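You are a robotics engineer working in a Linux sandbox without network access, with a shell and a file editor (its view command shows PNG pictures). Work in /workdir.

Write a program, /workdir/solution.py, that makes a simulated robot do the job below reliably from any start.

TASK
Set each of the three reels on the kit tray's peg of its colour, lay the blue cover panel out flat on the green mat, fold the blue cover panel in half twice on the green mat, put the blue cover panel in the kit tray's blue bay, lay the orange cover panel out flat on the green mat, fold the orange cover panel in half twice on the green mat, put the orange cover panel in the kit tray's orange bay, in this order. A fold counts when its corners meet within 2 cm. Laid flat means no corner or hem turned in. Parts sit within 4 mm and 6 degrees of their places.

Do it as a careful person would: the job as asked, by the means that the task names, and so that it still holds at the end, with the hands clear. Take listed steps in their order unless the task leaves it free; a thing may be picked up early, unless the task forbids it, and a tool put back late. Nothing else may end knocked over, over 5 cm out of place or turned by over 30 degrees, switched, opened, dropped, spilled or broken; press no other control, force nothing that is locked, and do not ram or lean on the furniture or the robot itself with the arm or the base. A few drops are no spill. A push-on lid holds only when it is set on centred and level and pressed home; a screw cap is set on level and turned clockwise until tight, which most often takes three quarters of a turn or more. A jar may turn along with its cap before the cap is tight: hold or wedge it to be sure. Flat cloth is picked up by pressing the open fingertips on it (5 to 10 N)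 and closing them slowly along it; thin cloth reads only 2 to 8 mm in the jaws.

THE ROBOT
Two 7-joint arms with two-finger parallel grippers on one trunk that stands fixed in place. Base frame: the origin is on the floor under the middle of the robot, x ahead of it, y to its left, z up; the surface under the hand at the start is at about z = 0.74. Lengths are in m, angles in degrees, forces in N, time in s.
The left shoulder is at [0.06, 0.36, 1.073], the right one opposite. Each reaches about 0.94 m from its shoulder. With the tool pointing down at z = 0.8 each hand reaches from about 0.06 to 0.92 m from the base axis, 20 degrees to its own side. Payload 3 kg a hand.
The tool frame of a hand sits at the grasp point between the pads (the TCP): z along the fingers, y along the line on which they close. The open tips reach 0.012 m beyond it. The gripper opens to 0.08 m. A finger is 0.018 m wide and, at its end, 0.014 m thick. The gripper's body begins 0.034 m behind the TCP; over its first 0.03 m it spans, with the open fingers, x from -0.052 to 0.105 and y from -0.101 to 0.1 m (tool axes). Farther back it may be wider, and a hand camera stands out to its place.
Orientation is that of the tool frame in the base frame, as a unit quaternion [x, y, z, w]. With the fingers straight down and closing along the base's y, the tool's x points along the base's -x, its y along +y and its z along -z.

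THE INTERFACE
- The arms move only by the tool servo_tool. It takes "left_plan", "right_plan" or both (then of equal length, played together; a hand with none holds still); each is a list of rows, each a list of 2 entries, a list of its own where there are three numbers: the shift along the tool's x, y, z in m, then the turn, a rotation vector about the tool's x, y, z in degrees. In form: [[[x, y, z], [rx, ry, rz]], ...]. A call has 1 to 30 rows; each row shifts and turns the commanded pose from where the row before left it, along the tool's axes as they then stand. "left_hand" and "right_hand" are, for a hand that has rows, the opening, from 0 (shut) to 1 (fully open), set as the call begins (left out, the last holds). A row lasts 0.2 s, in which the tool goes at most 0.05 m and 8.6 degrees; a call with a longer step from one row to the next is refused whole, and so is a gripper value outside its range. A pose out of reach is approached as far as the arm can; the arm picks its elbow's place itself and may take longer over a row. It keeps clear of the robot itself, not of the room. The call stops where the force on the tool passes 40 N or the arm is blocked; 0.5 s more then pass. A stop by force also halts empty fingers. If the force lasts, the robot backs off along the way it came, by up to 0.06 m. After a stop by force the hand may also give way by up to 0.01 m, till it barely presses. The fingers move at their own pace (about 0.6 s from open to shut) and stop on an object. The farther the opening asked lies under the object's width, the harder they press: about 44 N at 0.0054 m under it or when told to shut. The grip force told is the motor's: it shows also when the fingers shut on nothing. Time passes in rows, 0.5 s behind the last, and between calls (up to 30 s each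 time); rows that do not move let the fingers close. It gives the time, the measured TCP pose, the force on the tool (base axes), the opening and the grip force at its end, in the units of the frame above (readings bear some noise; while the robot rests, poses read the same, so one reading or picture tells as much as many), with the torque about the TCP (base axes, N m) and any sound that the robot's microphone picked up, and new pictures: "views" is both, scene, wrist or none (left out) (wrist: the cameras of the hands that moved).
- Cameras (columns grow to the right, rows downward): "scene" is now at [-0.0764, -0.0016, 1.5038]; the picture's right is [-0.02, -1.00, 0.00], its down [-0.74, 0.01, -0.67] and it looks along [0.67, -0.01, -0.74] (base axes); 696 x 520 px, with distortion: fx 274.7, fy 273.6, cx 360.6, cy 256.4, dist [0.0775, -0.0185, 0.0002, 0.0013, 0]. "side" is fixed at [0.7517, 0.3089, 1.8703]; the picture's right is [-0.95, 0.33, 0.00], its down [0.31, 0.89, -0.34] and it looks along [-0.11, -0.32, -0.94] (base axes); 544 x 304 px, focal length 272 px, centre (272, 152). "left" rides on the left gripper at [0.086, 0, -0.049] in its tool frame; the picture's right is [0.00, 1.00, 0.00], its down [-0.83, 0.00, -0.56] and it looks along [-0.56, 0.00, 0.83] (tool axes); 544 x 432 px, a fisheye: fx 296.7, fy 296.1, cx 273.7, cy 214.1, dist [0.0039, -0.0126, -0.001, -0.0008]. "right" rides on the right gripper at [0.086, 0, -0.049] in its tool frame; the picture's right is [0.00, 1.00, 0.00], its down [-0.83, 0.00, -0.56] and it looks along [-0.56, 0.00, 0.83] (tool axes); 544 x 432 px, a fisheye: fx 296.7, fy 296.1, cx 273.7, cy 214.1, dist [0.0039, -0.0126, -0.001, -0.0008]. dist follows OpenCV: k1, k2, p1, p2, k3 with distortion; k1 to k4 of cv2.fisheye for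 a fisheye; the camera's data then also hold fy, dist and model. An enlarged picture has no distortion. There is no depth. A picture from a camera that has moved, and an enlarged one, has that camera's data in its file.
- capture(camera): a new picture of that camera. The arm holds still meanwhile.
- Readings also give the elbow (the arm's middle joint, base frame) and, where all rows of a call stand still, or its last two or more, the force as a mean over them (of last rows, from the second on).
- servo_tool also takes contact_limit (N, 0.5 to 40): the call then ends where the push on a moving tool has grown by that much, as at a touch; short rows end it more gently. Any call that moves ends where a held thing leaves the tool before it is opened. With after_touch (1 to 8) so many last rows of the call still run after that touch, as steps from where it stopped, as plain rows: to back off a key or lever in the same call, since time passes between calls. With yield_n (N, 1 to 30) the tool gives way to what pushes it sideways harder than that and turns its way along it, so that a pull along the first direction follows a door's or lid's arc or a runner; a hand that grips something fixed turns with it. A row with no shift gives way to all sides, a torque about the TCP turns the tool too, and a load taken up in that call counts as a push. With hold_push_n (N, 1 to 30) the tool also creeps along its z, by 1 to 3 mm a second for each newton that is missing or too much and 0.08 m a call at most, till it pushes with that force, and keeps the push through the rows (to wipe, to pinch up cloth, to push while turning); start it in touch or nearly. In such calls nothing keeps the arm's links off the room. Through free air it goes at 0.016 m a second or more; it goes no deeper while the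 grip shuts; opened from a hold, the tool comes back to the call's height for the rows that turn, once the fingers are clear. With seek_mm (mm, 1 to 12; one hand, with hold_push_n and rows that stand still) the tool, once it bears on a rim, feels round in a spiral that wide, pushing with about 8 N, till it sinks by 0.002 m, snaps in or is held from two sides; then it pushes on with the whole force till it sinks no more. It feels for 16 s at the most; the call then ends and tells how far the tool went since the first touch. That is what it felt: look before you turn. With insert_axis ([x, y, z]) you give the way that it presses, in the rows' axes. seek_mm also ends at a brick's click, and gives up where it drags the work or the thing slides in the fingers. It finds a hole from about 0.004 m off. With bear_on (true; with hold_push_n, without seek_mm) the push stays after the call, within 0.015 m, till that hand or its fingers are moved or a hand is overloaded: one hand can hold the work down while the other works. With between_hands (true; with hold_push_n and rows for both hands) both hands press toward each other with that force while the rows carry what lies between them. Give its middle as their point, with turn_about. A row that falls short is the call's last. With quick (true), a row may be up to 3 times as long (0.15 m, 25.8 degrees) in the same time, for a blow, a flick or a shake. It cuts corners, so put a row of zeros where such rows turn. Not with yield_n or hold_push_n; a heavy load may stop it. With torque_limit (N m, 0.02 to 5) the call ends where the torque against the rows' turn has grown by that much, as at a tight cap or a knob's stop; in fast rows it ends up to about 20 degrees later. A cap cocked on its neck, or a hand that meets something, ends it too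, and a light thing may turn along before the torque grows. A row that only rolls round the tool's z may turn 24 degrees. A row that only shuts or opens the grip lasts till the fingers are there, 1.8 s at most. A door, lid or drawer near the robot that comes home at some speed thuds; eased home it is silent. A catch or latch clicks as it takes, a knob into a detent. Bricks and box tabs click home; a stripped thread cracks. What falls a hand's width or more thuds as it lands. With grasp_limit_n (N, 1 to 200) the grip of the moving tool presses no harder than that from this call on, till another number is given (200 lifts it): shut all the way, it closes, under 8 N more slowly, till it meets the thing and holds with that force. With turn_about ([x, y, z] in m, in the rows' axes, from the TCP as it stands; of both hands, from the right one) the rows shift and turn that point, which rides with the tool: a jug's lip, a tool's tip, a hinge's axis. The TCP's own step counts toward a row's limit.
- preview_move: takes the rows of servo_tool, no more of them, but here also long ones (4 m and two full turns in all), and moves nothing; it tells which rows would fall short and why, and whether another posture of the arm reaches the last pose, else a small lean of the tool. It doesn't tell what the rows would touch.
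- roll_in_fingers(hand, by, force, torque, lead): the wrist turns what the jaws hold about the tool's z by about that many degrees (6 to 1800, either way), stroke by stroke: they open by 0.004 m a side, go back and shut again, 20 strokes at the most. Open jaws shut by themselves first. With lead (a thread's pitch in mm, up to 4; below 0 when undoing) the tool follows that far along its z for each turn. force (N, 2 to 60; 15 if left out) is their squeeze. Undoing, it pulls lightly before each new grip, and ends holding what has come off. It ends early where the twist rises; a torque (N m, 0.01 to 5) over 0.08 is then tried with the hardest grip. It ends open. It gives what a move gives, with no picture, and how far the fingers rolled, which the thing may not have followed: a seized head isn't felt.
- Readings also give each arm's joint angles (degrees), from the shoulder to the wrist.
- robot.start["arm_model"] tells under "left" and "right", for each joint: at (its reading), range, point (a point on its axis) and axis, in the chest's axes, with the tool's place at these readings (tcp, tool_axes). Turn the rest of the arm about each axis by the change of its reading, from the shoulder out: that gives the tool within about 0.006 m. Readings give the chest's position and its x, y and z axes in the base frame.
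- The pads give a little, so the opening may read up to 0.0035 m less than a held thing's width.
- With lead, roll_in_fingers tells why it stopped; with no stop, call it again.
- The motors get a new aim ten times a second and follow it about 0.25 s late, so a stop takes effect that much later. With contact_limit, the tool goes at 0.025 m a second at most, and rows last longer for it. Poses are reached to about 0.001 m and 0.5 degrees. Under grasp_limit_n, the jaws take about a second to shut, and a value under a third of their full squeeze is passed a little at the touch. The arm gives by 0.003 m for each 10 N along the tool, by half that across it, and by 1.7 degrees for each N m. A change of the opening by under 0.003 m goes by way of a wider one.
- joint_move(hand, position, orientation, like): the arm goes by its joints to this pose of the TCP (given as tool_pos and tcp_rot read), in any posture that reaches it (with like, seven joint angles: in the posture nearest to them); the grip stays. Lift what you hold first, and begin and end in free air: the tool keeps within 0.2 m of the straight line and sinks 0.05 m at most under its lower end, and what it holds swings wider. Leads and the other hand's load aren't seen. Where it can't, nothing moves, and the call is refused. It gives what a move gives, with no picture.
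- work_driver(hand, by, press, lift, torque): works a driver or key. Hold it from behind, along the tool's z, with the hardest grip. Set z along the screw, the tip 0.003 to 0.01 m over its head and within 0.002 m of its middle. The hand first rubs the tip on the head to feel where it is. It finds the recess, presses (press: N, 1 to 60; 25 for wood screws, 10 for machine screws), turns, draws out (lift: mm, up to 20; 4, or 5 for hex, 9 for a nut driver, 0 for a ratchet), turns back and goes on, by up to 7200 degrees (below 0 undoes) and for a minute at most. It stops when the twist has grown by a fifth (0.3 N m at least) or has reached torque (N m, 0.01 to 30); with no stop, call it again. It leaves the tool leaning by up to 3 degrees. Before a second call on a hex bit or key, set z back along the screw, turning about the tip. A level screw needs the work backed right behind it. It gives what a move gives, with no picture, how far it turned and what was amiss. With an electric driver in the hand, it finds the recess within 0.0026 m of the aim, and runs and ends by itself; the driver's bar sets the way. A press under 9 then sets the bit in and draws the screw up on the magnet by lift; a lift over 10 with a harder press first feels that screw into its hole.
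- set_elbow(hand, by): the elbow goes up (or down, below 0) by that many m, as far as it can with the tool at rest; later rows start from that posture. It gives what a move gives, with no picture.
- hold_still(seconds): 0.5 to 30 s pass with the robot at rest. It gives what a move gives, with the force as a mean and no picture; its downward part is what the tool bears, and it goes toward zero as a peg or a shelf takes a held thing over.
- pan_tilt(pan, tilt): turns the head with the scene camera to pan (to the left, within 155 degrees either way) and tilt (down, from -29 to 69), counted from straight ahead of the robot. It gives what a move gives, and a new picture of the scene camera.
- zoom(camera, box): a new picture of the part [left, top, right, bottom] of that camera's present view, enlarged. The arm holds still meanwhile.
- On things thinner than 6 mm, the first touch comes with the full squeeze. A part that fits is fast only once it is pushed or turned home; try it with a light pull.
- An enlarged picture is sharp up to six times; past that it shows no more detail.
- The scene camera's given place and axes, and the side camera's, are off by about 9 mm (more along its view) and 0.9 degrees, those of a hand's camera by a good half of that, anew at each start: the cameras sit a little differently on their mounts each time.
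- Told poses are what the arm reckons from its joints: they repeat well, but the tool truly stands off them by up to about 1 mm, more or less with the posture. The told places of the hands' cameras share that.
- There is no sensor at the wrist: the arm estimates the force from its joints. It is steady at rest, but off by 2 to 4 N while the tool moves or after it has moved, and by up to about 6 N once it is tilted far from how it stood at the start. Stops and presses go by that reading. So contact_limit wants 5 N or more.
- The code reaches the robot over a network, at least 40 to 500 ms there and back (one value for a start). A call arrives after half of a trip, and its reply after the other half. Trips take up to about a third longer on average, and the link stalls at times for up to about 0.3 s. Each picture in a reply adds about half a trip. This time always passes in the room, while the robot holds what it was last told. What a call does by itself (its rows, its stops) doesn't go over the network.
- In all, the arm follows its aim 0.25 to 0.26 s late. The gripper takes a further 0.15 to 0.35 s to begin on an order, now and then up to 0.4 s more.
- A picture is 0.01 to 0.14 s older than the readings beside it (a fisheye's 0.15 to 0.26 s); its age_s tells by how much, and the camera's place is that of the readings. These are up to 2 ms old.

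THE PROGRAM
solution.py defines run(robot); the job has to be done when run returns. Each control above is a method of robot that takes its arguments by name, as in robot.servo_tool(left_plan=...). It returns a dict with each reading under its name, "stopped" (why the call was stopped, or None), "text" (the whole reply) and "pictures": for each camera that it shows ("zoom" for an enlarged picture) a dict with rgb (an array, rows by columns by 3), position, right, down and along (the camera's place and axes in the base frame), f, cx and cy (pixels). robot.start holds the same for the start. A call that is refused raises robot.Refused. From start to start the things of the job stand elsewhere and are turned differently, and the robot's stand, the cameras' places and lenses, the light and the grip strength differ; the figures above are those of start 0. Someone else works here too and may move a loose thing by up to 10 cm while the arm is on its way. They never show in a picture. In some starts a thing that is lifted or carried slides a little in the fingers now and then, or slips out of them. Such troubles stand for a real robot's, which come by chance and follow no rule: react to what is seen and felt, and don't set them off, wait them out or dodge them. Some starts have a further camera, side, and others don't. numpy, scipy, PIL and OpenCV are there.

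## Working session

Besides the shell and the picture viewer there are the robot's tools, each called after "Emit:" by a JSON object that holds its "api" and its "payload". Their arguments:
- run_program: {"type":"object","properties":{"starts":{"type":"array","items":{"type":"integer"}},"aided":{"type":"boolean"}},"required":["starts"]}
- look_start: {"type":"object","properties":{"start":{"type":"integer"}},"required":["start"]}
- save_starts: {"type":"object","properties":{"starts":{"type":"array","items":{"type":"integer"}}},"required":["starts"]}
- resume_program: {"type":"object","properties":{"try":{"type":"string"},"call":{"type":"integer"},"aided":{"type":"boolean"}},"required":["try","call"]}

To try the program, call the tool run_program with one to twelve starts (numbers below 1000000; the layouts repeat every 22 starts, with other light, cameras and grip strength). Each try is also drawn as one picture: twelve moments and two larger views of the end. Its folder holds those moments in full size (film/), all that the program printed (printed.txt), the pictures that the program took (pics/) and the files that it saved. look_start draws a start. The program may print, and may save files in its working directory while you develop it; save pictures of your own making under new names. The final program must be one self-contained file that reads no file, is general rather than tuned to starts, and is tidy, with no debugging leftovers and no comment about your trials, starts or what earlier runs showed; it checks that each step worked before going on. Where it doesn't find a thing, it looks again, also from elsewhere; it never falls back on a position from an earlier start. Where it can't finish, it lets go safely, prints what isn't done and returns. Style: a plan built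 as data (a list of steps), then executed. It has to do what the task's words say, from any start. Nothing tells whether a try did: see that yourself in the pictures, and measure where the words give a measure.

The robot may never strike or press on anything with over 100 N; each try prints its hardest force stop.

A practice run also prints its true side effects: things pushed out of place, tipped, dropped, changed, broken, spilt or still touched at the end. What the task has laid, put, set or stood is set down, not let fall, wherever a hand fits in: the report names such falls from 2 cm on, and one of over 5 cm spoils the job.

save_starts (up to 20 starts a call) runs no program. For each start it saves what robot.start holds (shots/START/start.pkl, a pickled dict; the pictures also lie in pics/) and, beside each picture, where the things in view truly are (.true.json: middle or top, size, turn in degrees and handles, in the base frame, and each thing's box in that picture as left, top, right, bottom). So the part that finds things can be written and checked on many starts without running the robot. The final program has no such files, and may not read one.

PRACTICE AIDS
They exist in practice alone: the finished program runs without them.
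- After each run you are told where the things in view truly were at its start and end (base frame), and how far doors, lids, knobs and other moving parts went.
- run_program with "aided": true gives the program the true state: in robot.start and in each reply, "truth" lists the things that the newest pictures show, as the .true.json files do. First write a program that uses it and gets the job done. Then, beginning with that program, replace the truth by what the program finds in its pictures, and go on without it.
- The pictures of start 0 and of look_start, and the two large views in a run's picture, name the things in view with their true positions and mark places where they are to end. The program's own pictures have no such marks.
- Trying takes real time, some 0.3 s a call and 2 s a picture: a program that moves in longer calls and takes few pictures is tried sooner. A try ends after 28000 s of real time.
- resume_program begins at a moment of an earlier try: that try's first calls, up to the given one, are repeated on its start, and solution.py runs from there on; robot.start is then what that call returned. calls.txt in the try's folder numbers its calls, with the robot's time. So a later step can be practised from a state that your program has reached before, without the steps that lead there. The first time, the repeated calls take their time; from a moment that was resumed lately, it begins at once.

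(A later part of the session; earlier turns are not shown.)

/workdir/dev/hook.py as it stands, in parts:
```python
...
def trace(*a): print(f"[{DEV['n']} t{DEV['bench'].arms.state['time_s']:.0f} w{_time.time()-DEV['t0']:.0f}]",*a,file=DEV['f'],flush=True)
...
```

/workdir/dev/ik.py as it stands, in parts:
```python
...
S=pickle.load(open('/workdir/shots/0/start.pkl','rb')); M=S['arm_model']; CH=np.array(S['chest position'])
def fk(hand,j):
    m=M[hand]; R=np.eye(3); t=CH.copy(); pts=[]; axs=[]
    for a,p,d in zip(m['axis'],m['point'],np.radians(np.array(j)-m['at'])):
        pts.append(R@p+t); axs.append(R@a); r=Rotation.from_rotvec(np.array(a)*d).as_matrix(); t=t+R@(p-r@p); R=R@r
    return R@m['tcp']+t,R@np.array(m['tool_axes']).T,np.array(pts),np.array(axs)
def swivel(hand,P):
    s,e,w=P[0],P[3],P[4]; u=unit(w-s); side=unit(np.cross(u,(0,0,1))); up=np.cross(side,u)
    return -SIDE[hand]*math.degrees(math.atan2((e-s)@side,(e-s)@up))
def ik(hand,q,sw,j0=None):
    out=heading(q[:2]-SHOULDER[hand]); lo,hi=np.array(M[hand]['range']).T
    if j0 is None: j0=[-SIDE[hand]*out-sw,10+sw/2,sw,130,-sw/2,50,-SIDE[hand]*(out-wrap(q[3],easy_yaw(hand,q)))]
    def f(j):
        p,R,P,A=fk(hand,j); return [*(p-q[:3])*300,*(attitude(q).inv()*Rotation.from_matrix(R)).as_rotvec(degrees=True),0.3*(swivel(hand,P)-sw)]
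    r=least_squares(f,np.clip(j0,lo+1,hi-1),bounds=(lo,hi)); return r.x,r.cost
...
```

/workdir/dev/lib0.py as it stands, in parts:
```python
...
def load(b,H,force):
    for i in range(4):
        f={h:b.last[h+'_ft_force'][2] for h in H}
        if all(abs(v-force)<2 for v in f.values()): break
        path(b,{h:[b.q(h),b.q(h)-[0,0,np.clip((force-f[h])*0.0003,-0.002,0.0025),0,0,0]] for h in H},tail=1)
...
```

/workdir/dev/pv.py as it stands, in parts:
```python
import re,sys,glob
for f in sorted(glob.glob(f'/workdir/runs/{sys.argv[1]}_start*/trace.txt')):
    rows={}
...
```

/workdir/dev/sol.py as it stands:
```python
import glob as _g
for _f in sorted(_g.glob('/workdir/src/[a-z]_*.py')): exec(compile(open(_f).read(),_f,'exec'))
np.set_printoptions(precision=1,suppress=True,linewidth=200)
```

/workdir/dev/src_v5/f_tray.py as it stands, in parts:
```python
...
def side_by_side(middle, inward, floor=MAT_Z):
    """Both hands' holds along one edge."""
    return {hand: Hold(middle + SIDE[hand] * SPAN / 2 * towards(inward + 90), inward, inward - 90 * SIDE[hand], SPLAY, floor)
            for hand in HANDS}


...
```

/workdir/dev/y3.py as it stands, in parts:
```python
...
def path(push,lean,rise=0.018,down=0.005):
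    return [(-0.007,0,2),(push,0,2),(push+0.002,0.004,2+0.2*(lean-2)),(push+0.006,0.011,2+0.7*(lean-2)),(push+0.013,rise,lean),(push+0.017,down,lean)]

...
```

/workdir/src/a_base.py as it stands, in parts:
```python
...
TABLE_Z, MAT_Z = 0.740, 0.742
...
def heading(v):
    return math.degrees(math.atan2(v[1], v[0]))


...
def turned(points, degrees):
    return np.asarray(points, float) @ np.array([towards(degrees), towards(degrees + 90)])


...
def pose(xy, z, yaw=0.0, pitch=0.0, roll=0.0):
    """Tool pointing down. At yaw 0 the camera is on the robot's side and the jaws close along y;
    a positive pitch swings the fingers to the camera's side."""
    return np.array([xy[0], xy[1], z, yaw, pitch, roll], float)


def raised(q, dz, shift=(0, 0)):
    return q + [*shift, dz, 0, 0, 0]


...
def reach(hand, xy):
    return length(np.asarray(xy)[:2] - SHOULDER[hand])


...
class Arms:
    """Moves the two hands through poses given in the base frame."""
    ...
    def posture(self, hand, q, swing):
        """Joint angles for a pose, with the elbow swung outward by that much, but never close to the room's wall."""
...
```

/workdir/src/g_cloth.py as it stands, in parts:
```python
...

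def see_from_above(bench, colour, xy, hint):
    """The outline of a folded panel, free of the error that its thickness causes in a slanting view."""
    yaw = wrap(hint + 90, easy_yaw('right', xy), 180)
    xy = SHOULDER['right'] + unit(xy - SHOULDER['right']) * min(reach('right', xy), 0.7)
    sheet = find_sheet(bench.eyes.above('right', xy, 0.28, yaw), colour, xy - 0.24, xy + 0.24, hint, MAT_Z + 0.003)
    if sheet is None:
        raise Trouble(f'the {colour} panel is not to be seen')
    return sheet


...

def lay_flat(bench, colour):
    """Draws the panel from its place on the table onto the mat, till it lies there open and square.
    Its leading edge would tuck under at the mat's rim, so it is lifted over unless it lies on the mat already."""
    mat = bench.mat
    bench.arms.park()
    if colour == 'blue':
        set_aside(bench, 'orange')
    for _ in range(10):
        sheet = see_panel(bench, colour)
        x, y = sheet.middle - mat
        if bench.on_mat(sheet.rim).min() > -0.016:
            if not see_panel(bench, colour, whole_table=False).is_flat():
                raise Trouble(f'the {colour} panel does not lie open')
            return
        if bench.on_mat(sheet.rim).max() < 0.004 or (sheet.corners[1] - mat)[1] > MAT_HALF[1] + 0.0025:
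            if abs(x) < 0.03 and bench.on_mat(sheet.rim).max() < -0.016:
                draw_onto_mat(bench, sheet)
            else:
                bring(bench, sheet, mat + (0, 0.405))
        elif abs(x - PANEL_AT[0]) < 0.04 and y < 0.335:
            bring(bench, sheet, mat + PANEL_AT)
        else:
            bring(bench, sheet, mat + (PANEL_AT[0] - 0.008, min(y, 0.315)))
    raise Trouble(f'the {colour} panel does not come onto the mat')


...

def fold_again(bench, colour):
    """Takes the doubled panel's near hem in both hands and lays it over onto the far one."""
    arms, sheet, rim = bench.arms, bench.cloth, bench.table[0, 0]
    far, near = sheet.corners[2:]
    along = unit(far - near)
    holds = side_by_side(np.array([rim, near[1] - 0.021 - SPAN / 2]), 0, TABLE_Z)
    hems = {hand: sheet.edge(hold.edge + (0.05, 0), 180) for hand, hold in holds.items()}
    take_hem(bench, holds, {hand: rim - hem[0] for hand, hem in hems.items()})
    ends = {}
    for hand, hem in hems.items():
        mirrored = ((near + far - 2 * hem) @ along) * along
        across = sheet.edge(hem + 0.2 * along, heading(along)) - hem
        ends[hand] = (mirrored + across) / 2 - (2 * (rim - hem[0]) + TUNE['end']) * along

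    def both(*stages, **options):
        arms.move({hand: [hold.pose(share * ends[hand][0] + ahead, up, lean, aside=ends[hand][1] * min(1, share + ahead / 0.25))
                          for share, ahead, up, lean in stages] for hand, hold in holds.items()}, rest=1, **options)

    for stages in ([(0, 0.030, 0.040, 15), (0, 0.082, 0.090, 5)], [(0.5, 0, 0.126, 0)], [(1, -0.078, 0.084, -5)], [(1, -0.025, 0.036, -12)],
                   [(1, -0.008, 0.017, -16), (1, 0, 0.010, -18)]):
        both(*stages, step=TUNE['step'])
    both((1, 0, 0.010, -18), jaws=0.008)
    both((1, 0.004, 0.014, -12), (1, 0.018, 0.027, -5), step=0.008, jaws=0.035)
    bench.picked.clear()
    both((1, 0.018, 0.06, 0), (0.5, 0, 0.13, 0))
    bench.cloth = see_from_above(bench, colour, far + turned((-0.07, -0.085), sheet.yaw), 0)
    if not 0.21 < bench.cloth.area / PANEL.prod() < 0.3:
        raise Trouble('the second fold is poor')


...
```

```bash
cd /workdir && cat > dev/t16.py <<'E'
exec(open('/workdir/dev/ik.py').read().split("if __name__")[0])
def jac(hand,j):
    p,R,P,A=fk(hand,j); return np.vstack([np.cross(A,p-P).T,A.T]),R
def meas(hand,j):
    J,R=jac(hand,j); Ji=np.linalg.pinv(J)
    roll=np.linalg.norm(Ji@np.r_[0,0,0,R[:,0]]); z=np.linalg.norm(Ji@np.r_[0,0,1,0,0,0])
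    W=np.diag([1,1,1,.2,.2,.2]); s=np.linalg.svd(W@J)[1][-1]
    return f"smin {s:.3f} roll {roll:.1f} z {z:.1f} | levz {np.round(J[2],2).tolist()} levroll {np.round(R[:,0]@J[3:],2).tolist()}"
class R0: start=S
a=Arms(R0); a.middle=-0.035
if __name__=='__main__':
  print('pinch left')
  for xy in ((0.305,0.06),(0.355,0.01),(0.405,-0.04),(0.455,0.01)):
    for sw in (-0.1,0,0.1,0.21,0.28):
        for pitch in (8,20):
            j=a.posture('left',pose(xy,0.87,180,pitch),sw); P=fk('left',j)[2]; j2,c=ik('left',pose(xy,0.756,180,pitch),swivel('left',P),j)
            print(xy,f"r{reach('left',xy):.2f}",sw,pitch,np.round(j2).astype(int).tolist(),meas('left',j2).split('|')[0])
  print('hem')
  for rim,handy in ((0.25,-0.02),(0.25,-0.06),(0.30,-0.02)):
    h=side_by_side(np.array([rim,handy]),0,TABLE_Z)['left']
    for sw in (-0.1,0,0.1,0.21,0.28):
        j=a.posture('left',raised(h.pose(0.03,0.10,10,0.08),0,(0,0.05)),sw); s=swivel('left',fk('left',j)[2]); print(rim,handy,sw,'hover',np.round(j).astype(int).tolist(),meas('left',j).split('|')[0])
        for q in (h.pose(-0.025,-0.019,22,0.08),h.pose(0.01,0.01,22,0),h.pose(0.082,0.09,5,0)):
            j,c=ik('left',q,s,j); print('     ',np.round(j).astype(int).tolist(),meas('left',j).split('|')[0],np.round(fk('left',j)[2][[3,4]],2).tolist(),f'{c:.1f}')
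E
python3 dev/t16.py; python3 - <<'E'
import pickle; S=pickle.load(open('/workdir/shots/0/start.pkl','rb')); print(S['arm_model']['left']['range'])
E
```

```text
pinch left
(0.305, 0.06) r0.39 -0.1 8 [-78, -30, 148, 149, 75, 8, -181] smin 0.031 roll 5.6 z 12.0 
(0.305, 0.06) r0.39 -0.1 20 [-94, -29, 142, 144, -105, -1, -22] smin 0.017 roll 10.2 z 17.7 
(0.305, 0.06) r0.39 0 8 [43, 22, -2, 150, -69, 5, -69] smin 0.026 roll 4.1 z 12.1 
(0.305, 0.06) r0.39 0 20 [51, 22, -5, 147, -101, 13, -33] smin 0.037 roll 4.5 z 8.9 
(0.305, 0.06) r0.39 0.1 8 [164, -37, -127, 149, -92, 32, -61] smin 0.065 roll 2.0 z 7.5 
(0.305, 0.06) r0.39 0.1 20 [164, -38, -123, 151, -107, 42, -45] smin 0.079 roll 1.9 z 7.0 
(0.305, 0.06) r0.39 0.21 8 [158, -45, -121, 148, -95, 40, -61] smin 0.077 roll 1.7 z 6.6 
(0.305, 0.06) r0.39 0.21 20 [-19, 44, 60, 150, -109, 49, -47] smin 0.088 roll 1.8 z 6.5 
(0.305, 0.06) r0.39 0.28 8 [147, -62, -113, 149, -102, 58, -64] smin 0.100 roll 1.5 z 5.2 
(0.305, 0.06) r0.39 0.28 20 [-31, 61, 68, 152, -114, 65, -53] smin 0.107 roll 1.6 z 5.3 
(0.355, 0.01) r0.46 -0.1 8 [93, 33, -31, 141, 53, 11, -166] smin 0.046 roll 4.0 z 7.9 
(0.355, 0.01) r0.46 -0.1 20 [93, 34, -31, 148, 15, -6, -128] smin 0.060 roll 2.8 z 6.1 
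(0.355, 0.01) r0.46 0 8 [47, 26, -2, 143, -41, 7, -94] smin 0.041 roll 1.7 z 6.2 
(0.355, 0.01) r0.46 0 20 [51, 27, -6, 138, -84, 12, -51] smin 0.036 roll 3.9 z 7.8 
(0.355, 0.01) r0.46 0.1 8 [11, 32, 31, 138, -72, 22, -74] smin 0.053 roll 2.0 z 7.0 
(0.355, 0.01) r0.46 0.1 20 [15, 31, 30, 138, -94, 28, -50] smin 0.060 roll 2.4 z 6.1 
(0.355, 0.01) r0.46 0.21 8 [-15, 48, 56, 137, -88, 42, -69] smin 0.082 roll 1.6 z 5.4 
(0.355, 0.01) r0.46 0.21 20 [-12, 47, 57, 139, -103, 48, -54] smin 0.089 roll 1.7 z 5.3 
(0.355, 0.01) r0.46 0.28 8 [-27, 67, 67, 137, -98, 60, -70] smin 0.105 roll 1.4 z 4.2 
(0.355, 0.01) r0.46 0.28 20 [-24, 65, 67, 140, -111, 65, -59] smin 0.110 roll 1.5 z 4.4 
(0.405, -0.04) r0.53 -0.1 8 [86, 38, -29, 130, 40, 16, -156] smin 0.064 roll 2.9 z 5.2 
(0.405, -0.04) r0.53 -0.1 20 [87, 38, -30, 135, 10, 1, -126] smin 0.069 roll 2.3 z 4.5 
(0.405, -0.04) r0.53 0 8 [49, 31, -2, 131, -23, 13, -109] smin 0.060 roll 1.6 z 3.9 
(0.405, -0.04) r0.53 0 20 [52, 32, -5, 129, -66, 13, -69] smin 0.043 roll 2.6 z 5.8 
(0.405, -0.04) r0.53 0.1 8 [16, 37, 29, 127, -61, 25, -84] smin 0.064 roll 1.6 z 5.2 
(0.405, -0.04) r0.53 0.1 20 [19, 36, 27, 127, -84, 28, -61] smin 0.063 roll 2.1 z 5.2 
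(0.405, -0.04) r0.53 0.21 8 [-9, 54, 55, 125, -83, 46, -76] smin 0.089 roll 1.5 z 4.3 
(0.405, -0.04) r0.53 0.21 20 [-7, 52, 55, 127, -98, 50, -62] smin 0.092 roll 1.6 z 4.4 
(0.405, -0.04) r0.53 0.28 8 [-22, 76, 70, 125, -98, 67, -76] smin 0.113 roll 1.4 z 3.4 
(0.405, -0.04) r0.53 0.28 20 [-20, 73, 68, 128, -110, 69, -66] smin 0.115 roll 1.4 z 3.6 
(0.455, 0.01) r0.53 -0.1 8 [78, 38, -29, 130, 43, 16, -167] smin 0.061 roll 3.1 z 5.4 
(0.455, 0.01) r0.53 -0.1 20 [81, 40, -28, 134, 42, 0, -161] smin 0.047 roll 4.0 z 5.9 
(0.455, 0.01) r0.53 0 8 [41, 31, -2, 132, -23, 11, -118] smin 0.059 roll 1.8 z 3.9 
(0.455, 0.01) r0.53 0 20 [43, 32, -6, 129, -72, 10, -71] smin 0.037 roll 2.7 z 6.6 
(0.455, 0.01) r0.53 0.1 8 [8, 37, 29, 127, -61, 24, -92] smin 0.062 roll 1.5 z 5.4 
(0.455, 0.01) r0.53 0.1 20 [11, 36, 27, 128, -88, 25, -66] smin 0.057 roll 2.0 z 5.4 
(0.455, 0.01) r0.53 0.21 8 [-17, 54, 55, 125, -83, 44, -83] smin 0.087 roll 1.4 z 4.3 
(0.455, 0.01) r0.53 0.21 20 [-15, 52, 54, 128, -100, 46, -68] smin 0.087 roll 1.5 z 4.5 
(0.455, 0.01) r0.53 0.28 8 [-30, 76, 69, 125, -98, 66, -84] smin 0.111 roll 1.3 z 3.4 
(0.455, 0.01) r0.53 0.28 20 [-28, 72, 68, 129, -111, 66, -73] smin 0.111 roll 1.4 z 3.7 
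hem
0.25 -0.02 -0.1 hover [-27, -15, 88, 162, 82, 11, -106] smin 0.030 roll 3.3 z 26.2 
      [-67, -35, 142, 142, 164, 7, -168] smin 0.061 roll 2.9 z 4.6  [[0.01, 0.12, 1.29], [0.17, 0.01, 0.95]] 3.3
      [-65, -33, 140, 143, 164, 5, -169] smin 0.058 roll 3.0 z 4.8  [[0.01, 0.13, 1.3], [0.17, 0.0, 0.97]] 2.6
      [-56, -16, 116, 154, 74, 17, -98] smin 0.039 roll 2.1 z 16.7  [[0.05, 0.22, 1.37], [0.23, 0.08, 1.04]] 0.0
0.25 -0.02 0 hover [50, -2, 8, 167, 56, -2, -87] smin 0.010 roll 4.3 z 39.1 
      [79, 31, -6, 163, 27, -33, -38] smin 0.056 roll 2.2 z 6.1  [[0.11, 0.13, 1.3], [0.13, 0.15, 0.91]] 3.3
      [78, 29, -4, 164, 30, -33, -41] smin 0.052 roll 2.2 z 6.5  [[0.11, 0.14, 1.31], [0.13, 0.15, 0.92]] 0.9
      [59, 6, -3, 158, 48, 4, -80] smin 0.020 roll 1.6 z 17.6  [[0.12, 0.26, 1.38], [0.23, 0.11, 1.03]] 0.0
0.25 -0.02 0.1 hover [-60, 14, 87, 163, -78, 7, 13] smin 0.026 roll 4.6 z 29.7 
      [17, 26, 33, 151, -132, 27, 87] smin 0.063 roll 1.5 z 5.8  [[0.24, 0.26, 1.33], [0.26, 0.11, 0.97]] 0.0
      [13, 23, 37, 152, -128, 26, 84] smin 0.061 roll 1.5 z 6.2  [[0.23, 0.27, 1.34], [0.26, 0.11, 0.98]] 0.0
      [-25, 17, 59, 156, -58, 7, -1] smin 0.029 roll 5.0 z 22.2  [[0.21, 0.35, 1.36], [0.31, 0.18, 1.03]] 0.0
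0.25 -0.02 0.21 hover [-62, 37, 87, 162, -91, 28, 17] smin 0.056 roll 2.7 z 11.4 
      [-15, 42, 57, 155, -129, 44, 68] smin 0.084 roll 1.6 z 6.7  [[0.32, 0.36, 1.28], [0.26, 0.13, 0.96]] 0.0
      [-18, 41, 61, 156, -126, 44, 66] smin 0.083 roll 1.6 z 7.1  [[0.31, 0.36, 1.28], [0.25, 0.13, 0.97]] 0.0
      [-43, 39, 75, 153, -83, 27, 14] smin 0.059 roll 2.6 z 9.2  [[0.27, 0.45, 1.31], [0.33, 0.18, 1.03]] 0.0
0.25 -0.02 0.28 hover [-64, 57, 86, 162, -98, 47, 15] smin 0.082 roll 1.9 z 7.2 
      [-29, 60, 63, 157, -132, 59, 55] smin 0.097 roll 1.6 z 5.8  [[0.35, 0.43, 1.2], [0.25, 0.15, 0.95]] 0.0
      [-30, 59, 67, 158, -129, 59, 54] smin 0.096 roll 1.6 z 6.0  [[0.35, 0.44, 1.21], [0.24, 0.15, 0.96]] 0.0
      [-49, 58, 79, 152, -92, 45, 15] smin 0.085 roll 1.9 z 6.0  [[0.3, 0.51, 1.23], [0.34, 0.18, 1.03]] 0.0
0.25 -0.06 -0.1 hover [142, 14, -78, 158, 77, 10, -97] smin 0.028 roll 2.9 z 26.2 
      [110, 37, -35, 135, 164, 2, -168] smin 0.059 roll 3.0 z 4.1  [[0.02, 0.11, 1.28], [0.17, -0.03, 0.95]] 2.7
      [111, 35, -36, 136, 164, 0, -168] smin 0.056 roll 3.1 z 4.1  [[0.02, 0.12, 1.29], [0.16, -0.03, 0.96]] 2.0
      [116, 18, -54, 149, 69, 16, -91] smin 0.040 roll 1.7 z 13.8  [[0.06, 0.2, 1.36], [0.23, 0.05, 1.04]] 0.0
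0.25 -0.06 0 hover [29, 0, 26, 166, 22, -2, -57] smin 0.006 roll 14.8 z 10.8 
      [76, 33, 0, 157, 35, -33, -45] smin 0.052 roll 2.1 z 5.7  [[0.12, 0.12, 1.29], [0.12, 0.11, 0.9]] 0.0
      [77, 30, 0, 157, 39, -31, -48] smin 0.046 roll 2.1 z 6.3  [[0.11, 0.14, 1.3], [0.12, 0.1, 0.91]] 0.0
      [57, 9, 1, 154, 35, 4, -66] smin 0.023 roll 2.4 z 11.5  [[0.13, 0.25, 1.37], [0.23, 0.09, 1.03]] 0.0
0.25 -0.06 0.1 hover [-42, 14, 76, 159, -75, 9, 16] smin 0.026 roll 4.4 z 27.2 
      [23, 28, 30, 146, -125, 26, 83] smin 0.060 roll 1.5 z 5.6  [[0.24, 0.24, 1.32], [0.26, 0.07, 0.97]] 0.0
      [21, 25, 34, 147, -121, 26, 80] smin 0.059 roll 1.5 z 6.0  [[0.23, 0.25, 1.33], [0.26, 0.07, 0.98]] 0.0
      [-11, 18, 52, 151, -54, 8, 1] smin 0.033 roll 4.7 z 17.1  [[0.22, 0.33, 1.36], [0.31, 0.14, 1.03]] 0.0
0.25 -0.06 0.21 hover [-51, 37, 83, 157, -90, 30, 22] smin 0.060 roll 2.5 z 10.1 
      [-7, 43, 56, 150, -124, 44, 67] smin 0.084 roll 1.6 z 6.1  [[0.32, 0.32, 1.27], [0.26, 0.09, 0.96]] 0.0
      [-10, 42, 59, 151, -121, 44, 66] smin 0.083 roll 1.6 z 6.4  [[0.31, 0.33, 1.28], [0.25, 0.09, 0.97]] 0.0
      [-33, 39, 71, 148, -81, 28, 17] smin 0.062 roll 2.5 z 8.2  [[0.29, 0.41, 1.3], [0.34, 0.14, 1.03]] 0.0
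0.25 -0.06 0.28 hover [-54, 57, 85, 157, -97, 48, 20] smin 0.086 roll 1.8 z 6.5 
      [-21, 60, 64, 152, -127, 59, 56] smin 0.099 roll 1.6 z 5.3  [[0.36, 0.39, 1.2], [0.25, 0.11, 0.95]] 0.0
      [-22, 60, 67, 153, -125, 60, 56] smin 0.099 roll 1.5 z 5.5  [[0.36, 0.4, 1.2], [0.25, 0.11, 0.97]] 0.0
      [-40, 58, 78, 147, -91, 46, 18] smin 0.086 roll 1.8 z 5.5  [[0.32, 0.48, 1.22], [0.34, 0.14, 1.03]] 0.0
0.3 -0.02 -0.1 hover [130, 15, -77, 157, 77, 14, -108] smin 0.032 roll 3.0 z 23.4 
      [99, 34, -34, 138, 164, 7, -179] smin 0.057 roll 3.3 z 4.2  [[0.07, 0.12, 1.3], [0.23, 0.01, 0.96]] 1.4
      [100, 32, -35, 139, 164, 5, -179] smin 0.054 roll 3.5 z 4.3  [[0.07, 0.13, 1.31], [0.23, 0.01, 0.97]] 1.0
      [107, 18, -54, 148, 69, 19, -99] smin 0.044 roll 2.0 z 12.7  [[0.08, 0.2, 1.36], [0.28, 0.08, 1.04]] 0.0
0.3 -0.02 0 hover [-14, 2, 61, 163, 35, 0, -77] smin 0.013 roll 3.5 z 32.5 
      [64, 32, -1, 159, 24, -33, -47] smin 0.058 roll 2.1 z 5.5  [[0.17, 0.15, 1.3], [0.17, 0.14, 0.9]] 1.9
      [63, 29, 1, 160, 27, -33, -50] smin 0.054 roll 2.1 z 5.8  [[0.16, 0.16, 1.31], [0.17, 0.14, 0.92]] 0.4
      [36, 9, 12, 153, 32, 6, -74] smin 0.027 roll 1.8 z 7.4  [[0.15, 0.27, 1.37], [0.28, 0.12, 1.03]] 0.0
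0.3 -0.02 0.1 hover [-48, 15, 72, 158, -67, 7, -1] smin 0.026 roll 5.1 z 27.4 
      [13, 28, 30, 146, -133, 24, 81] smin 0.058 roll 1.6 z 5.4  [[0.26, 0.27, 1.32], [0.31, 0.11, 0.96]] 0.0
      [10, 25, 34, 147, -130, 23, 78] smin 0.057 roll 1.6 z 5.7  [[0.25, 0.28, 1.33], [0.31, 0.12, 0.98]] 0.0
      [-19, 18, 52, 152, -44, 8, -17] smin 0.036 roll 4.5 z 16.4  [[0.22, 0.35, 1.36], [0.34, 0.18, 1.02]] 0.0
0.3 -0.02 0.21 hover [-59, 37, 81, 156, -87, 27, 9] smin 0.057 roll 2.8 z 10.1 
      [-19, 43, 55, 150, -129, 40, 61] smin 0.080 roll 1.7 z 6.1  [[0.32, 0.38, 1.27], [0.3, 0.14, 0.95]] 0.0
      [-21, 42, 58, 151, -126, 40, 59] smin 0.079 roll 1.7 z 6.4  [[0.31, 0.38, 1.28], [0.3, 0.14, 0.97]] 0.0
      [-41, 39, 70, 147, -77, 27, 5] smin 0.062 roll 2.7 z 8.2  [[0.28, 0.45, 1.3], [0.37, 0.18, 1.03]] 0.0
0.3 -0.02 0.28 hover [-62, 57, 83, 156, -95, 45, 9] smin 0.083 roll 2.0 z 6.5 
      [-32, 60, 63, 153, -131, 55, 48] smin 0.094 roll 1.7 z 5.4  [[0.35, 0.46, 1.2], [0.29, 0.16, 0.95]] 0.0
      [-34, 59, 66, 154, -128, 55, 47] smin 0.094 roll 1.7 z 5.6  [[0.34, 0.46, 1.2], [0.29, 0.15, 0.96]] 0.0
      [-48, 58, 77, 147, -89, 45, 8] smin 0.085 roll 2.0 z 5.4  [[0.31, 0.51, 1.22], [0.37, 0.18, 1.03]] 0.0
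[[-164.0, 164.0], [-99.0, 99.0], [-164.0, 164.0], [6.0, 174.0], [-164.0, 164.0], [-33.0, 179.0], [-209.0, 119.0]]
```

```bash
cd /workdir && for s in 0 2 4 9 13 16 21 6; do echo == $s; grep -E "jm|STOP|press|pinch |==" runs/075_start$s/trace.txt | grep -B9 "== fold the .* in half [TF]" | grep -E "jm|STOP|press|pinch " | sed -E 's/^\[[0-9]+ t[0-9]+ w[0-9]+\] //; s/the force on the tool passed its limit//; s/ err.*//' | cut -c1-150 | head -14; done
```

```text
== 0
jm r [9, -16, -2, 121, -1, 74, -63] [0.0531, -0.3651, 1.3989]
jm r [27, 56, 3, 59, 2, 71, -152] [0.333, -0.215, 1.1788]
jm l [-24, 37, 66, 130, -61, 44, -95] [0.288, 0.381, 1.3061]
press l:-126,-5,14 y-180 r0.54 F7 w38.9 r:124,-2,14 y181 r0.75 F6 w38.3 j6 [39, 64]
pinch l:-126,-5,14 y-179 r0.54 F6 w1.6 r:124,-2,14 y181 r0.75 F4 w1.6
jm r [7, -16, -1, 121, 0, 74, -63] [0.0531, -0.362, 1.4]
jm l [-25, -17, 0, 125, 0, 72, -71] [0.0489, 0.3559, 1.3989]
jm r [44, 30, 1, 94, -19, 75, -37] [0.2231, -0.1981, 1.3051]
jm r [7, -16, 0, 122, 0, 74, -63] [0.053, -0.3609, 1.3999]
jm r [28, 52, 2, 68, 2, 68, -152] [0.322, -0.216, 1.2049]
jm l [-29, 42, 72, 132, -68, 50, -89] [0.301, 0.4051, 1.289]
press l:-149,-6,14 y-179 r0.52 F7 w39.1 r:101,-0,14 y182 r0.73 F5 w39.2 j6 [44, 59]
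pinch l:-149,-6,14 y-179 r0.52 F9 w2.0 r:101,0,14 y181 r0.73 F4 w2.0
jm r [9, -16, -2, 121, -1, 74, -63] [0.053, -0.3637, 1.3989]
== 2
jm l [130, -37, -89, 155, -71, 44, -79] [0.2441, 0.449, 1.327]
STOP sink row 1 (left hand):  at 40 N (th l:-127,2,15 y-180 r0.39 F1 w39.0 r:123,-1,15 y180 r0.66 F2 w39.0
STOP sink row 7 (left hand):  at 40 N (th l:-127,1,16 y-180 r0.39 F0 w39.0 r:123,-1,15 y180 r0.66 F1 w39.0
STOP sink row 7 (left hand):  at 40 N (th l:-127,0,15 y-180 r0.39 F2 w38.6 r:122,-1,15 y180 r0.66 F-1 w39.0
STOP sink row 1 (left hand):  at 40 N (th l:-127,1,15 y-180 r0.39 F1 w39.0 r:123,-2,15 y180 r0.66 F0 w39.0
STOP sink row 7 (left hand):  at 40 N (th l:-126,0,15 y-180 r0.39 F-0 w39.0 r:122,-1,15 y180 r0.66 F2 w39.0
press l:-127,0,14 y-180 r0.39 F7 w38.6 r:123,-1,14 y180 r0.66 F7 w39.0 j6 [47, 44]
STOP pinch row 1 (left hand):  at 40 N (th l:-126,-0,14 y-181 r0.39 F4 w16.8 r:123,-2,14 y180 r0.66 F1 w20.3
pinch TROUBLE the fingers did not get hold of the cloth l:-126,-0,14 y-181 r0.39 F1 w0.0 r:123,-2,14 y180 r0.66 F1 w0.0
== 4
jm r [7, -16, 0, 122, 0, 74, -63] [0.0521, -0.3609, 1.399]
jm l [-25, -16, -1, 125, 0, 72, -71] [0.05, 0.3571, 1.399]
jm r [31, 36, 2, 96, 3, 55, -152] [0.274, -0.2271, 1.2811]
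jm l [-30, 40, 77, 140, -69, 48, -79] [0.2869, 0.3971, 1.3052]
press l:-122,-20,14 y-177 r0.48 F6 w39.3 r:113,-9,14 y183 r0.65 F6 w38.9 j6 [44, 45]
pinch l:-123,-19,15 y-177 r0.48 F8 w2.0 r:113,-9,14 y182 r0.66 F6 w1.7
jm r [7, -16, 0, 121, 0, 74, -63] [0.0528, -0.361, 1.3999]
jm l [-25, -17, -1, 125, 0, 71, -71] [0.0488, 0.356, 1.3989]
jm r [51, 18, 1, 112, -16, 71, -29] [0.1699, -0.2189, 1.3458]
jm r [32, 35, 2, 97, 4, 54, -150] [0.2689, -0.224, 1.2838]
jm l [-34, 38, 81, 144, -70, 47, -77] [0.2772, 0.4059, 1.3129]
STOP sink row 4 (left hand):  at 40 N (th l:-148,-5,14 y-179 r0.45 F0 w39.3 r:102,2,14 y182 r0.65 F2 w39.3
press l:-148,-6,14 y-179 r0.45 F7 w39.3 r:103,1,14 y182 r0.65 F8 w39.3 j6 [42, 44]
pinch l:-148,-6,14 y-179 r0.45 F8 w1.7 r:103,1,14 y181 r0.65 F6 w1.7
== 9
jm r [7, -16, 0, 121, 0, 75, -63] [0.053, -0.3609, 1.4002]
jm r [31, 38, 3, 92, 3, 56, -148] [0.2809, -0.224, 1.2709]
jm l [-34, 39, 79, 142, -69, 47, -83] [0.2801, 0.4107, 1.3089]
press l:-124,1,14 y-181 r0.46 F9 w38.6 r:124,-2,15 y179 r0.67 F6 w39.3 j6 [42, 47]
pinch l:-124,1,14 y-181 r0.46 F9 w1.8 r:125,-2,15 y179 r0.67 F5 w1.8
jm r [6, -16, 0, 121, 0, 74, -63] [0.0529, -0.3611, 1.3999]
jm l [-25, -17, -1, 125, 0, 72, -71] [0.049, 0.3561, 1.3988]
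jm r [51, 19, 1, 111, -17, 71, -30] [0.1739, -0.2179, 1.3438]
jm r [33, 35, 2, 97, 4, 54, -150] [0.268, -0.2229, 1.284]
jm l [-33, 38, 81, 144, -69, 48, -77] [0.278, 0.4041, 1.3122]
press l:-151,-7,14 y-178 r0.45 F7 w39.1 r:99,4,15 y183 r0.65 F6 w38.4 j6 [43, 44]
STOP pinch row 1 (left hand):  at 40 N (th l:-151,-7,15 y-177 r0.45 F0 w1.8 r:99,4,15 y183 r0.65 F0 w1.8
pinch l:-151,-7,14 y-177 r0.45 F1 w1.8 r:99,4,15 y183 r0.65 F-1 w1.8
jm r [7, -16, -1, 121, 0, 74, -63] [0.0529, -0.3619, 1.4001]
== 13
jm r [32, 38, 2, 92, 3, 57, -149] [0.2789, -0.2202, 1.2709]
jm l [-34, 40, 80, 143, -70, 49, -80] [0.2831, 0.414, 1.305]
press l:-130,-2,14 y-179 r0.46 F7 w38.9 r:121,2,15 y181 r0.67 F7 w38.9 j6 [44, 47]
STOP pinch row 1 (left hand):  at 40 N (th l:-130,-1,15 y-179 r0.46 F-1 w1.8 r:122,2,15 y181 r0.67 F1 w1.8
pinch l:-130,-1,15 y-179 r0.46 F-1 w1.8 r:122,2,15 y181 r0.67 F1 w1.8
jm r [8, -16, -1, 121, 0, 75, -63] [0.0529, -0.362, 1.4001]
jm l [-27, -16, 0, 125, 0, 72, -71] [0.051, 0.3549, 1.3988]
jm r [51, 19, 1, 111, -16, 71, -30] [0.174, -0.217, 1.344]
jm r [33, 35, 2, 97, 4, 55, -150] [0.268, -0.2219, 1.283]
jm l [-33, 38, 81, 144, -69, 48, -77] [0.278, 0.406, 1.312]
press l:-149,-7,14 y-177 r0.45 F8 w38.5 r:99,5,14 y183 r0.65 F7 w37.8 j6 [43, 44]
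STOP pinch row 1 (left hand):  at 40 N (th l:-149,-6,15 y-177 r0.45 F-0 w2.2 r:100,5,15 y183 r0.65 F1 w1.8
pinch l:-149,-6,14 y-177 r0.45 F-1 w1.8 r:99,5,15 y183 r0.65 F1 w1.8
jm r [8, -16, -1, 121, 0, 75, -63] [0.0531, -0.3619, 1.3999]
== 16
jm r [31, 39, 2, 91, 3, 57, -152] [0.282, -0.2211, 1.2691]
jm l [-31, 40, 78, 140, -69, 48, -79] [0.2848, 0.402, 1.3062]
STOP sink row 2 (left hand):  at 40 N (th l:-123,-11,15 y-177 r0.47 F-0 w39.2 r:126,2,13 y183 r0.67 F2 w39.2
press l:-123,-13,14 y-177 r0.47 F9 w39.2 r:126,1,14 y183 r0.67 F7 w39.2 j6 [43, 48]
STOP pinch row 1 (left hand):  at 40 N (th l:-122,-12,15 y-177 r0.47 F0 w1.9 r:126,2,14 y183 r0.67 F1 w1.9
pinch l:-122,-12,15 y-177 r0.47 F0 w1.9 r:126,2,14 y183 r0.67 F1 w1.9
jm r [6, -16, 0, 121, 0, 75, -63] [0.054, -0.36, 1.3998]
jm l [-25, -17, -1, 125, 0, 72, -71] [0.0489, 0.356, 1.3991]
jm r [51, 19, 1, 111, -17, 71, -30] [0.172, -0.2179, 1.3451]
== 21
STOP sink row 7 (left hand):  at 40 N (th l:-132,7,16 y-178 r0.45 F-2 w39.1 r:124,15,14 y182 r0.68 F1 w38.9
STOP sink row 3 (left hand):  at 40 N (th l:-131,7,15 y-178 r0.45 F-2 w39.1 r:125,15,14 y182 r0.68 F2 w39.1
STOP sink row 1 (left hand):  at 40 N (th l:-132,7,15 y-178 r0.45 F-2 w39.1 r:125,14,14 y182 r0.68 F0 w39.1
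STOP sink row 7 (left hand):  at 40 N (th l:-132,7,15 y-178 r0.45 F-1 w39.1 r:125,14,14 y182 r0.68 F2 w39.1
press l:-131,6,14 y-178 r0.45 F7 w38.9 r:125,14,14 y182 r0.68 F6 w38.9 j6 [42, 48]
pinch l:-131,7,14 y-178 r0.45 F2 w1.8 r:125,14,14 y182 r0.68 F-0 w2.0
jm r [6, -16, 0, 121, 0, 75, -64] [0.053, -0.36, 1.3998]
jm l [-25, -17, -1, 125, 0, 72, -71] [0.0488, 0.356, 1.3989]
jm r [50, 19, 1, 110, -16, 71, -30] [0.1751, -0.2181, 1.344]
jm l [-31, 39, 80, 143, -69, 48, -75] [0.28, 0.3981, 1.3111]
STOP sink row 1 (left hand):  at 40 N (th l:-152,-14,15 y-177 r0.45 F-1 w39.1 r:97,0,15 y183 r0.65 F2 w38.8
STOP sink row 2 (left hand):  at 40 N (th l:-153,-13,15 y-177 r0.45 F2 w38.9 r:97,1,15 y183 r0.65 F0 w38.6
STOP sink row 7 (left hand):  at 40 N (th l:-152,-13,15 y-177 r0.45 F-1 w39.1 r:97,-0,15 y183 r0.65 F2 w38.6
press l:-153,-15,15 y-177 r0.46 F6 w39.1 r:97,0,15 y183 r0.65 F6 w38.6 j6 [43, 44]
== 6
jm r [15, 29, 19, 110, -7, 50, -146] [0.268, -0.278, 1.311]
jm l [-20, 40, 77, 138, -68, 50, -72] [0.2921, 0.3609, 1.3032]
press l:-122,-10,15 y-177 r0.48 F10 w38.6 r:126,2,14 y182 r0.60 F10 w39.1 j6 [45, 39]
STOP pinch row 1 (left hand):  at 40 N (th l:-122,-9,15 y-177 r0.48 F11 w1.7 r:126,1,14 y182 r0.60 F1 w1.7
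pinch l:-122,-9,15 y-177 r0.48 F11 w1.7 r:126,1,14 y182 r0.60 F1 w1.7
jm r [-2, -16, 2, 122, 0, 74, -70] [0.049, -0.3571, 1.399]
jm l [-20, -20, -1, 128, 0, 72, -65] [0.0311, 0.3509, 1.3978]
jm r [55, 15, 1, 118, -15, 70, -26] [0.1509, -0.2289, 1.3579]
```

```bash
cd /workdir && cat dev/t15.py; python3 dev/t15.py 075 | cut -c1-200
```

```text
import sys,pickle,glob; sys.path.insert(0,'dev')
exec(open('dev/sol.py').read())
ims=[]
for n in (0,9,10,13,16,19,21,4):
    L=pickle.load(open(f'runs/{sys.argv[1]}_start{n}/log.pkl','rb'))
    for e in L:
        if e['tag'][0] in('_mv2','_scooped'):
            T={t['name']:t for t in e['truth']}; l,r=np.array(e['state']['left_tool_pos']),np.array(e['state']['right_tool_pos']); yaw=heading(l-r)-90
            for col in ('blue','orange'):
                t=T.get(col+' cover panel')
                if not t or length(np.array(t['centre'])[:2]-(l+r)[:2]/2)>0.11: continue
                C=np.array(t['own_corners']); 
                if col=='orange': C=C[[2,3,0,1]]
                print(n,col[0],{'scene':'hang','right':'laid' if e['tag'][0]=='_mv2' else 'pick'}[e['cam']],' '.join('%4.0f,%3.0f,%4.0f'%tuple(1000*np.array([*turned(c[:2]-l[:2],-yaw),c[2]-l[2]])) +' |' for c in C))
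                if e['cam']=='scene':
                    im=cv2.imread(f"runs/{sys.argv[1]}_start{n}/{e['file']}"); u,v=View(e['pic'],np.zeros(6)).pixels((l+r)/2-[0,0,.05]).astype(int)
                    ims.append(cv2.resize(im[v-45:v+45,u-50:u+50],(320,288),interpolation=cv2.INTER_CUBIC))
ims+=[ims[0]*0]*(-len(ims)%6); cv2.imwrite('dev/s.png',np.vstack([np.hstack(ims[i:i+6]) for i in range(0,len(ims),6)]))
0 b pick  111, 27, -17 |   99, 17, -14 |   97, 16, -17 |  100, 14, -16 |
0 b hang   20, 24,-120 |   30, 18, -98 |    3, 24,-100 |   12, 18,-109 |
0 b laid  114, 23, -23 |   97, 14, -21 |   29,  5, -20 |  101, 14, -23 |
0 o pick  131,  4, -16 |  104,  1,  -8 |  114, 11, -16 |  106,  8, -15 |
0 o hang   17,  7,-150 |   14,  9,-106 |   -7, 18,-133 |   -3, 14,-124 |
0 o laid  128,  6, -25 |  103,  2, -17 |   88, 24, -25 |   96, 13, -24 |
9 b pick  115, 16, -16 |   96, 12,  -8 |  107,  9, -16 |  102, 14, -15 |
9 b hang   16,  8,-137 |   18, 11,-107 |   -6, -0,-139 |    5, 16,-120 |
9 b laid  121,  9, -26 |   95, 10, -18 |  107, -2, -26 |  100, 11, -26 |
9 o pick  105, 18, -16 |   88,  8, -15 |  116, 14, -17 |  109, 12, -16 |
9 o hang   15, 13,-127 |   15,  9,-102 |   -7, 22,-139 |    3, 17,-121 |
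9 o laid  106, 10, -21 |   92,  3, -21 |   98, 22, -23 |   93, 16, -22 |
10 b pick  119, 20, -16 |  105, 16, -13 |  113, 16, -17 |  104, 21, -16 |
10 b hang    7, 13,-139 |   29, 18,-105 |  -12, 24,-128 |   -1, 26,-118 |
10 b laid  121, 15, -21 |  103, 14, -18 |   96, 25, -20 |   96, 26, -18 |
10 o pick  107,  3, -14 |   98, -3, -13 |  111, 16, -16 |  107, 10, -15 |
10 o hang   20,  1,-123 |   19, -1,-106 |    5,  8,-140 |   19, 13,-123 |
10 o laid  110,  2, -21 |   96, -2, -19 |  114,  5, -23 |  109, 10, -22 |
13 b pick  117, 11, -15 |   96, 10, -14 |  110,  8, -16 |  104, 10, -15 |
13 b hang   28, 11,-135 |   23,  7,-107 |  -16, 14,-140 |   12, 18,-120 |
13 b laid  119,  4, -23 |   94,  5, -21 |   98, 14, -23 |   92, 16, -21 |
13 o pick  108,  8, -17 |  101,  4, -16 |  120, 12, -18 |  117,  6, -17 |
13 o hang   13,  5,-130 |   33,  6,-105 |  -13, 15,-146 |   12, 13,-130 |
13 o laid  106, -1, -22 |  100,-11, -21 |  105, 14, -23 |   97,  8, -22 |
16 b pick  110, 16, -15 |   95,  9, -13 |  105,  9, -15 |   97, 11, -14 |
16 b hang   13, 15,-130 |   20,  9,-104 |   -3, -3,-142 |    9, 18,-121 |
16 b laid  110, 16, -22 |   92, 11, -21 |  105, -9, -23 |   99, 13, -23 |
19 b pick  122, 13, -15 |  106, 10, -11 |  107, 13, -16 |  107, 16, -15 |
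19 b hang   17, 14,-136 |   36, 12,-109 |   -1, 19,-134 |   10, 25,-128 |
19 b laid  119, 20, -24 |  103, 16, -20 |   97, 19, -24 |  108, 24, -24 |
19 o pick  107,  6, -13 |   97, -2, -13 |  111,  6, -15 |  104,  5, -14 |
19 o hang   14,  6,-121 |   16,  6,-102 |    6,  9,-137 |   13,  8,-121 |
19 o laid  107,  7, -22 |   91,  4, -21 |  106,  9, -23 |   97,  9, -22 |
21 b pick  108,  9, -16 |   93,  8, -14 |   98,  4, -16 |   92, 14, -15 |
21 b hang   18,-25,-144 |   25,  4,-104 |    4,-33,-148 |    5,-21,-142 |
21 b laid  122,-26, -13 |   97,  3, -12 |  102,-33, -22 |  121,-20, -11 |
21 o pick  106,  6, -14 |   97,  7, -12 |  111, 10, -16 |  105,  5, -15 |
21 o hang   13,  5,-125 |   16, 12,-104 |   -3,  7,-141 |    3, 10,-125 |
21 o laid  111,  0, -22 |   96,  6, -21 |  112,  5, -23 |  104,  3, -22 |
4 b pick   69,  9,  33 |  -26,-56,  15 |   91,  2, -16 |   67, 19, -12 |
4 b hang    5,  4,-139 |   12,-80,  -7 |   -4,-13,-143 |   -4, 22, -84 |
4 b laid  120,  7, -22 |   36,-75,  -5 |  112,-15, -22 |   64, 19, -18 |
4 o pick  111,  6, -14 |   95, -1, -13 |  111, 10, -15 |  106,  8, -14 |
4 o hang    2,  4,-126 |   17, -2,-107 |   -4, 19,-138 |   -2, 19,-124 |
4 o laid  112,  6, -22 |   96, -1, -20 |  115, 16, -23 |  105, 16, -22 |
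```

```bash
cd /workdir && cat > dev/t17.py <<'E'
import sys,pickle,glob,re; sys.path.insert(0,'dev')
exec(open('dev/sol.py').read())
# corners relative to c0, in the packet's frame (x from crease 2 to the open edges), at each stage
def show(C,yaw): return ' '.join('%3.0f,%3.0f'%tuple(1000*turned((c-C[0])[:2],-yaw)) +'|' for c in C[1:])+' M%2.0f'%(1000*np.linalg.norm(C[:,None]-C[None],axis=2).max())
for d in sorted(glob.glob(f'runs/{sys.argv[1]}_start*'),key=lambda d:int(d.split('start')[1])):
    L=pickle.load(open(d+'/log.pkl','rb')); tr=open(d+'/trace.txt').read(); out={}; yaw=0; col='blue'; was=None
    for e in L:
        if not e['truth']: continue
        T={t['name']:t for t in e['truth']}; l,r=np.array(e['state']['left_tool_pos']),np.array(e['state']['right_tool_pos']); tag=e['tag']
        if 'lay_flat' in tag and 'blue' in out and 'end' in out['blue']: col='orange'
        st='fold' if 'fold_again' in tag and tag[0]=='see_from_above' else 'pick' if tag[0]=='_scooped' else 'laid' if tag[0]=='_mv2' and e['cam']=='right' else 'end' if tag[0]=='see_from_above' and 'stow' in tag and was=='laid' else None
        t=T.get(col+' cover panel')
        if not st or not t: continue
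        was=st; C=np.array(t['own_corners']); C=C[[2,3,0,1]] if col=='orange' else C
        yaw=0 if st=='fold' else yaw if st=='end' else heading(l-r)-90
        out.setdefault(col,{})[st]=show(C,yaw)
    for col,o in out.items():
        v=re.search(r"VARIANT %s (.*)"%col,tr); print('%3s'%d.split('start')[1],col[0],'  '.join(o.get(k,'-'*30) for k in('fold','pick','laid','end')),re.sub(r"[{}' ]|0(?=\.)",'',v.group(1)) if v else '')
E
python3 dev/t17.py 075
```

```text
  0 b  -9, -9| -10, -8| -15, -8| M17  -12,-10| -14,-11| -11,-13| M18  -17, -9| -85,-18| -13, -9| M87  -16, -9| -81,-20| -13, -8| M83 limit:200,depth:.038,clamp:.005
  0 o -22, -9| -17,  6| -28,  4| M28  -28, -4| -17,  7| -26,  4| M29  -25, -4| -40, 18| -32,  7| M44  -25, -2| -42, 19| -33,  7| M46 limit:200,depth:.03,clamp:.005
  4 b -56,-92|  67, -5|  49,  7| M152  -95,-65|  22, -7|  -2, 10| M135  -84,-82|  -8,-22| -56, 12| M119  -90,-81|  -9,-21| -56, 13| M123 limit:6,depth:.046,clamp:.01
  4 o -16, -2|  -3,  6|  -7,  4| M16  -16, -8|  -1,  4|  -5,  1| M19  -16, -7|   3, 10|  -7, 10| M26  -15, -6|   5, 11|  -6, 10| M26 limit:6,depth:.038,clamp:.01
  9 b -11, -6|  -6, -4| -12, -2| M15  -19, -5|  -8, -7| -13, -3| M21  -26,  2| -14,-11| -21,  3| M27  -28,  3| -12,-11| -20,  3| M29 limit:200,depth:.038,clamp:.005
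  9 o -14, -4|  -5,  6| -16,  4| M16  -17,-10|  11, -4|   3, -6| M29  -14, -7|  -8, 12| -13,  5| M19  -13, -4| -12, 10| -16,  4| M17 limit:200,depth:.03,clamp:.01
 10 b -14, -3|  -8,  0| -16,  3| M16  -14, -4|  -6, -4| -15,  1| M15  -18, -0| -25, 10| -25, 11| M27  -18, -0| -25, 12| -24, 12| M28 limit:200,depth:.03,clamp:.01
 10 o -10, -3|  -1,  8|  -3,  3| M17  -10, -6|   4, 13|  -0,  7| M24  -14, -3|   4,  3|  -1,  8| M19  -12, -3|   5,  1|  -0,  7| M18 limit:200,depth:.038,clamp:.005
 12 b -15, -6| -12, -1| -17,  0| M21  -16, -5| -12, -5| -17, -1| M20  -20, 21| -20, -3|  -5,  1| M38  -19, 20| -20, -3|  -5,  2| M37 limit:6,depth:.046,clamp:.01
 13 b -12, -6|  -6, -1| -14,  1| M14  -21, -1|  -7, -3| -13, -0| M21  -25,  0| -22, 10| -27, 12| M30  -23,  2| -26, 14| -31, 17| M35 limit:200,depth:.038,clamp:.005
 13 o -12, -3|   0,  9|  -3,  4| M17   -7, -4|  13,  4|   9, -2| M21   -5,-10|  -1, 14|  -9,  9| M25   -7, -5|  -5, 13| -13,  7| M19 limit:200,depth:.03,clamp:.005
 16 b -10, -9|  -6, -2| -14, -1| M14  -15, -7|  -5, -7| -13, -5| M17  -18, -6|  -5,-25| -11, -3| M26  -19, -5|  -3,-23|  -8, -1| M24 limit:6,depth:.038,clamp:.005
 19 b -13, -4| -13,  1| -15,  4| M16  -16, -3| -15,  0| -15,  3| M17  -16, -4| -22, -1| -11,  4| M22  -15, -3| -21,  0| -10,  4| M21 limit:200,depth:.03,clamp:.01
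 19 o -13, -3|  -3,  6|  -9,  4| M14  -10, -8|   3,  1|  -3, -1| M16  -16, -3|  -1,  2| -10,  2| M16  -12, -4|  -2,  2| -10,  2| M13 limit:200,depth:.038,clamp:.01
 21 b -15, -4|  -7, -9| -15,  2| M16  -15, -2| -10, -6| -16,  4| M17  -24, 29| -20, -7|  -1,  6| M38  -25, 32| -20, -6|  -1,  7| M41 limit:6,depth:.046,clamp:.01
 21 o -11,  1|   3,  1|  -2, -4| M15   -9,  1|   4,  5|  -1, -1| M14  -15,  6|   2,  4|  -6,  2| M16  -12,  4|   5, -1|  -3, -3| M18 limit:6,depth:.038,clamp:.01
```

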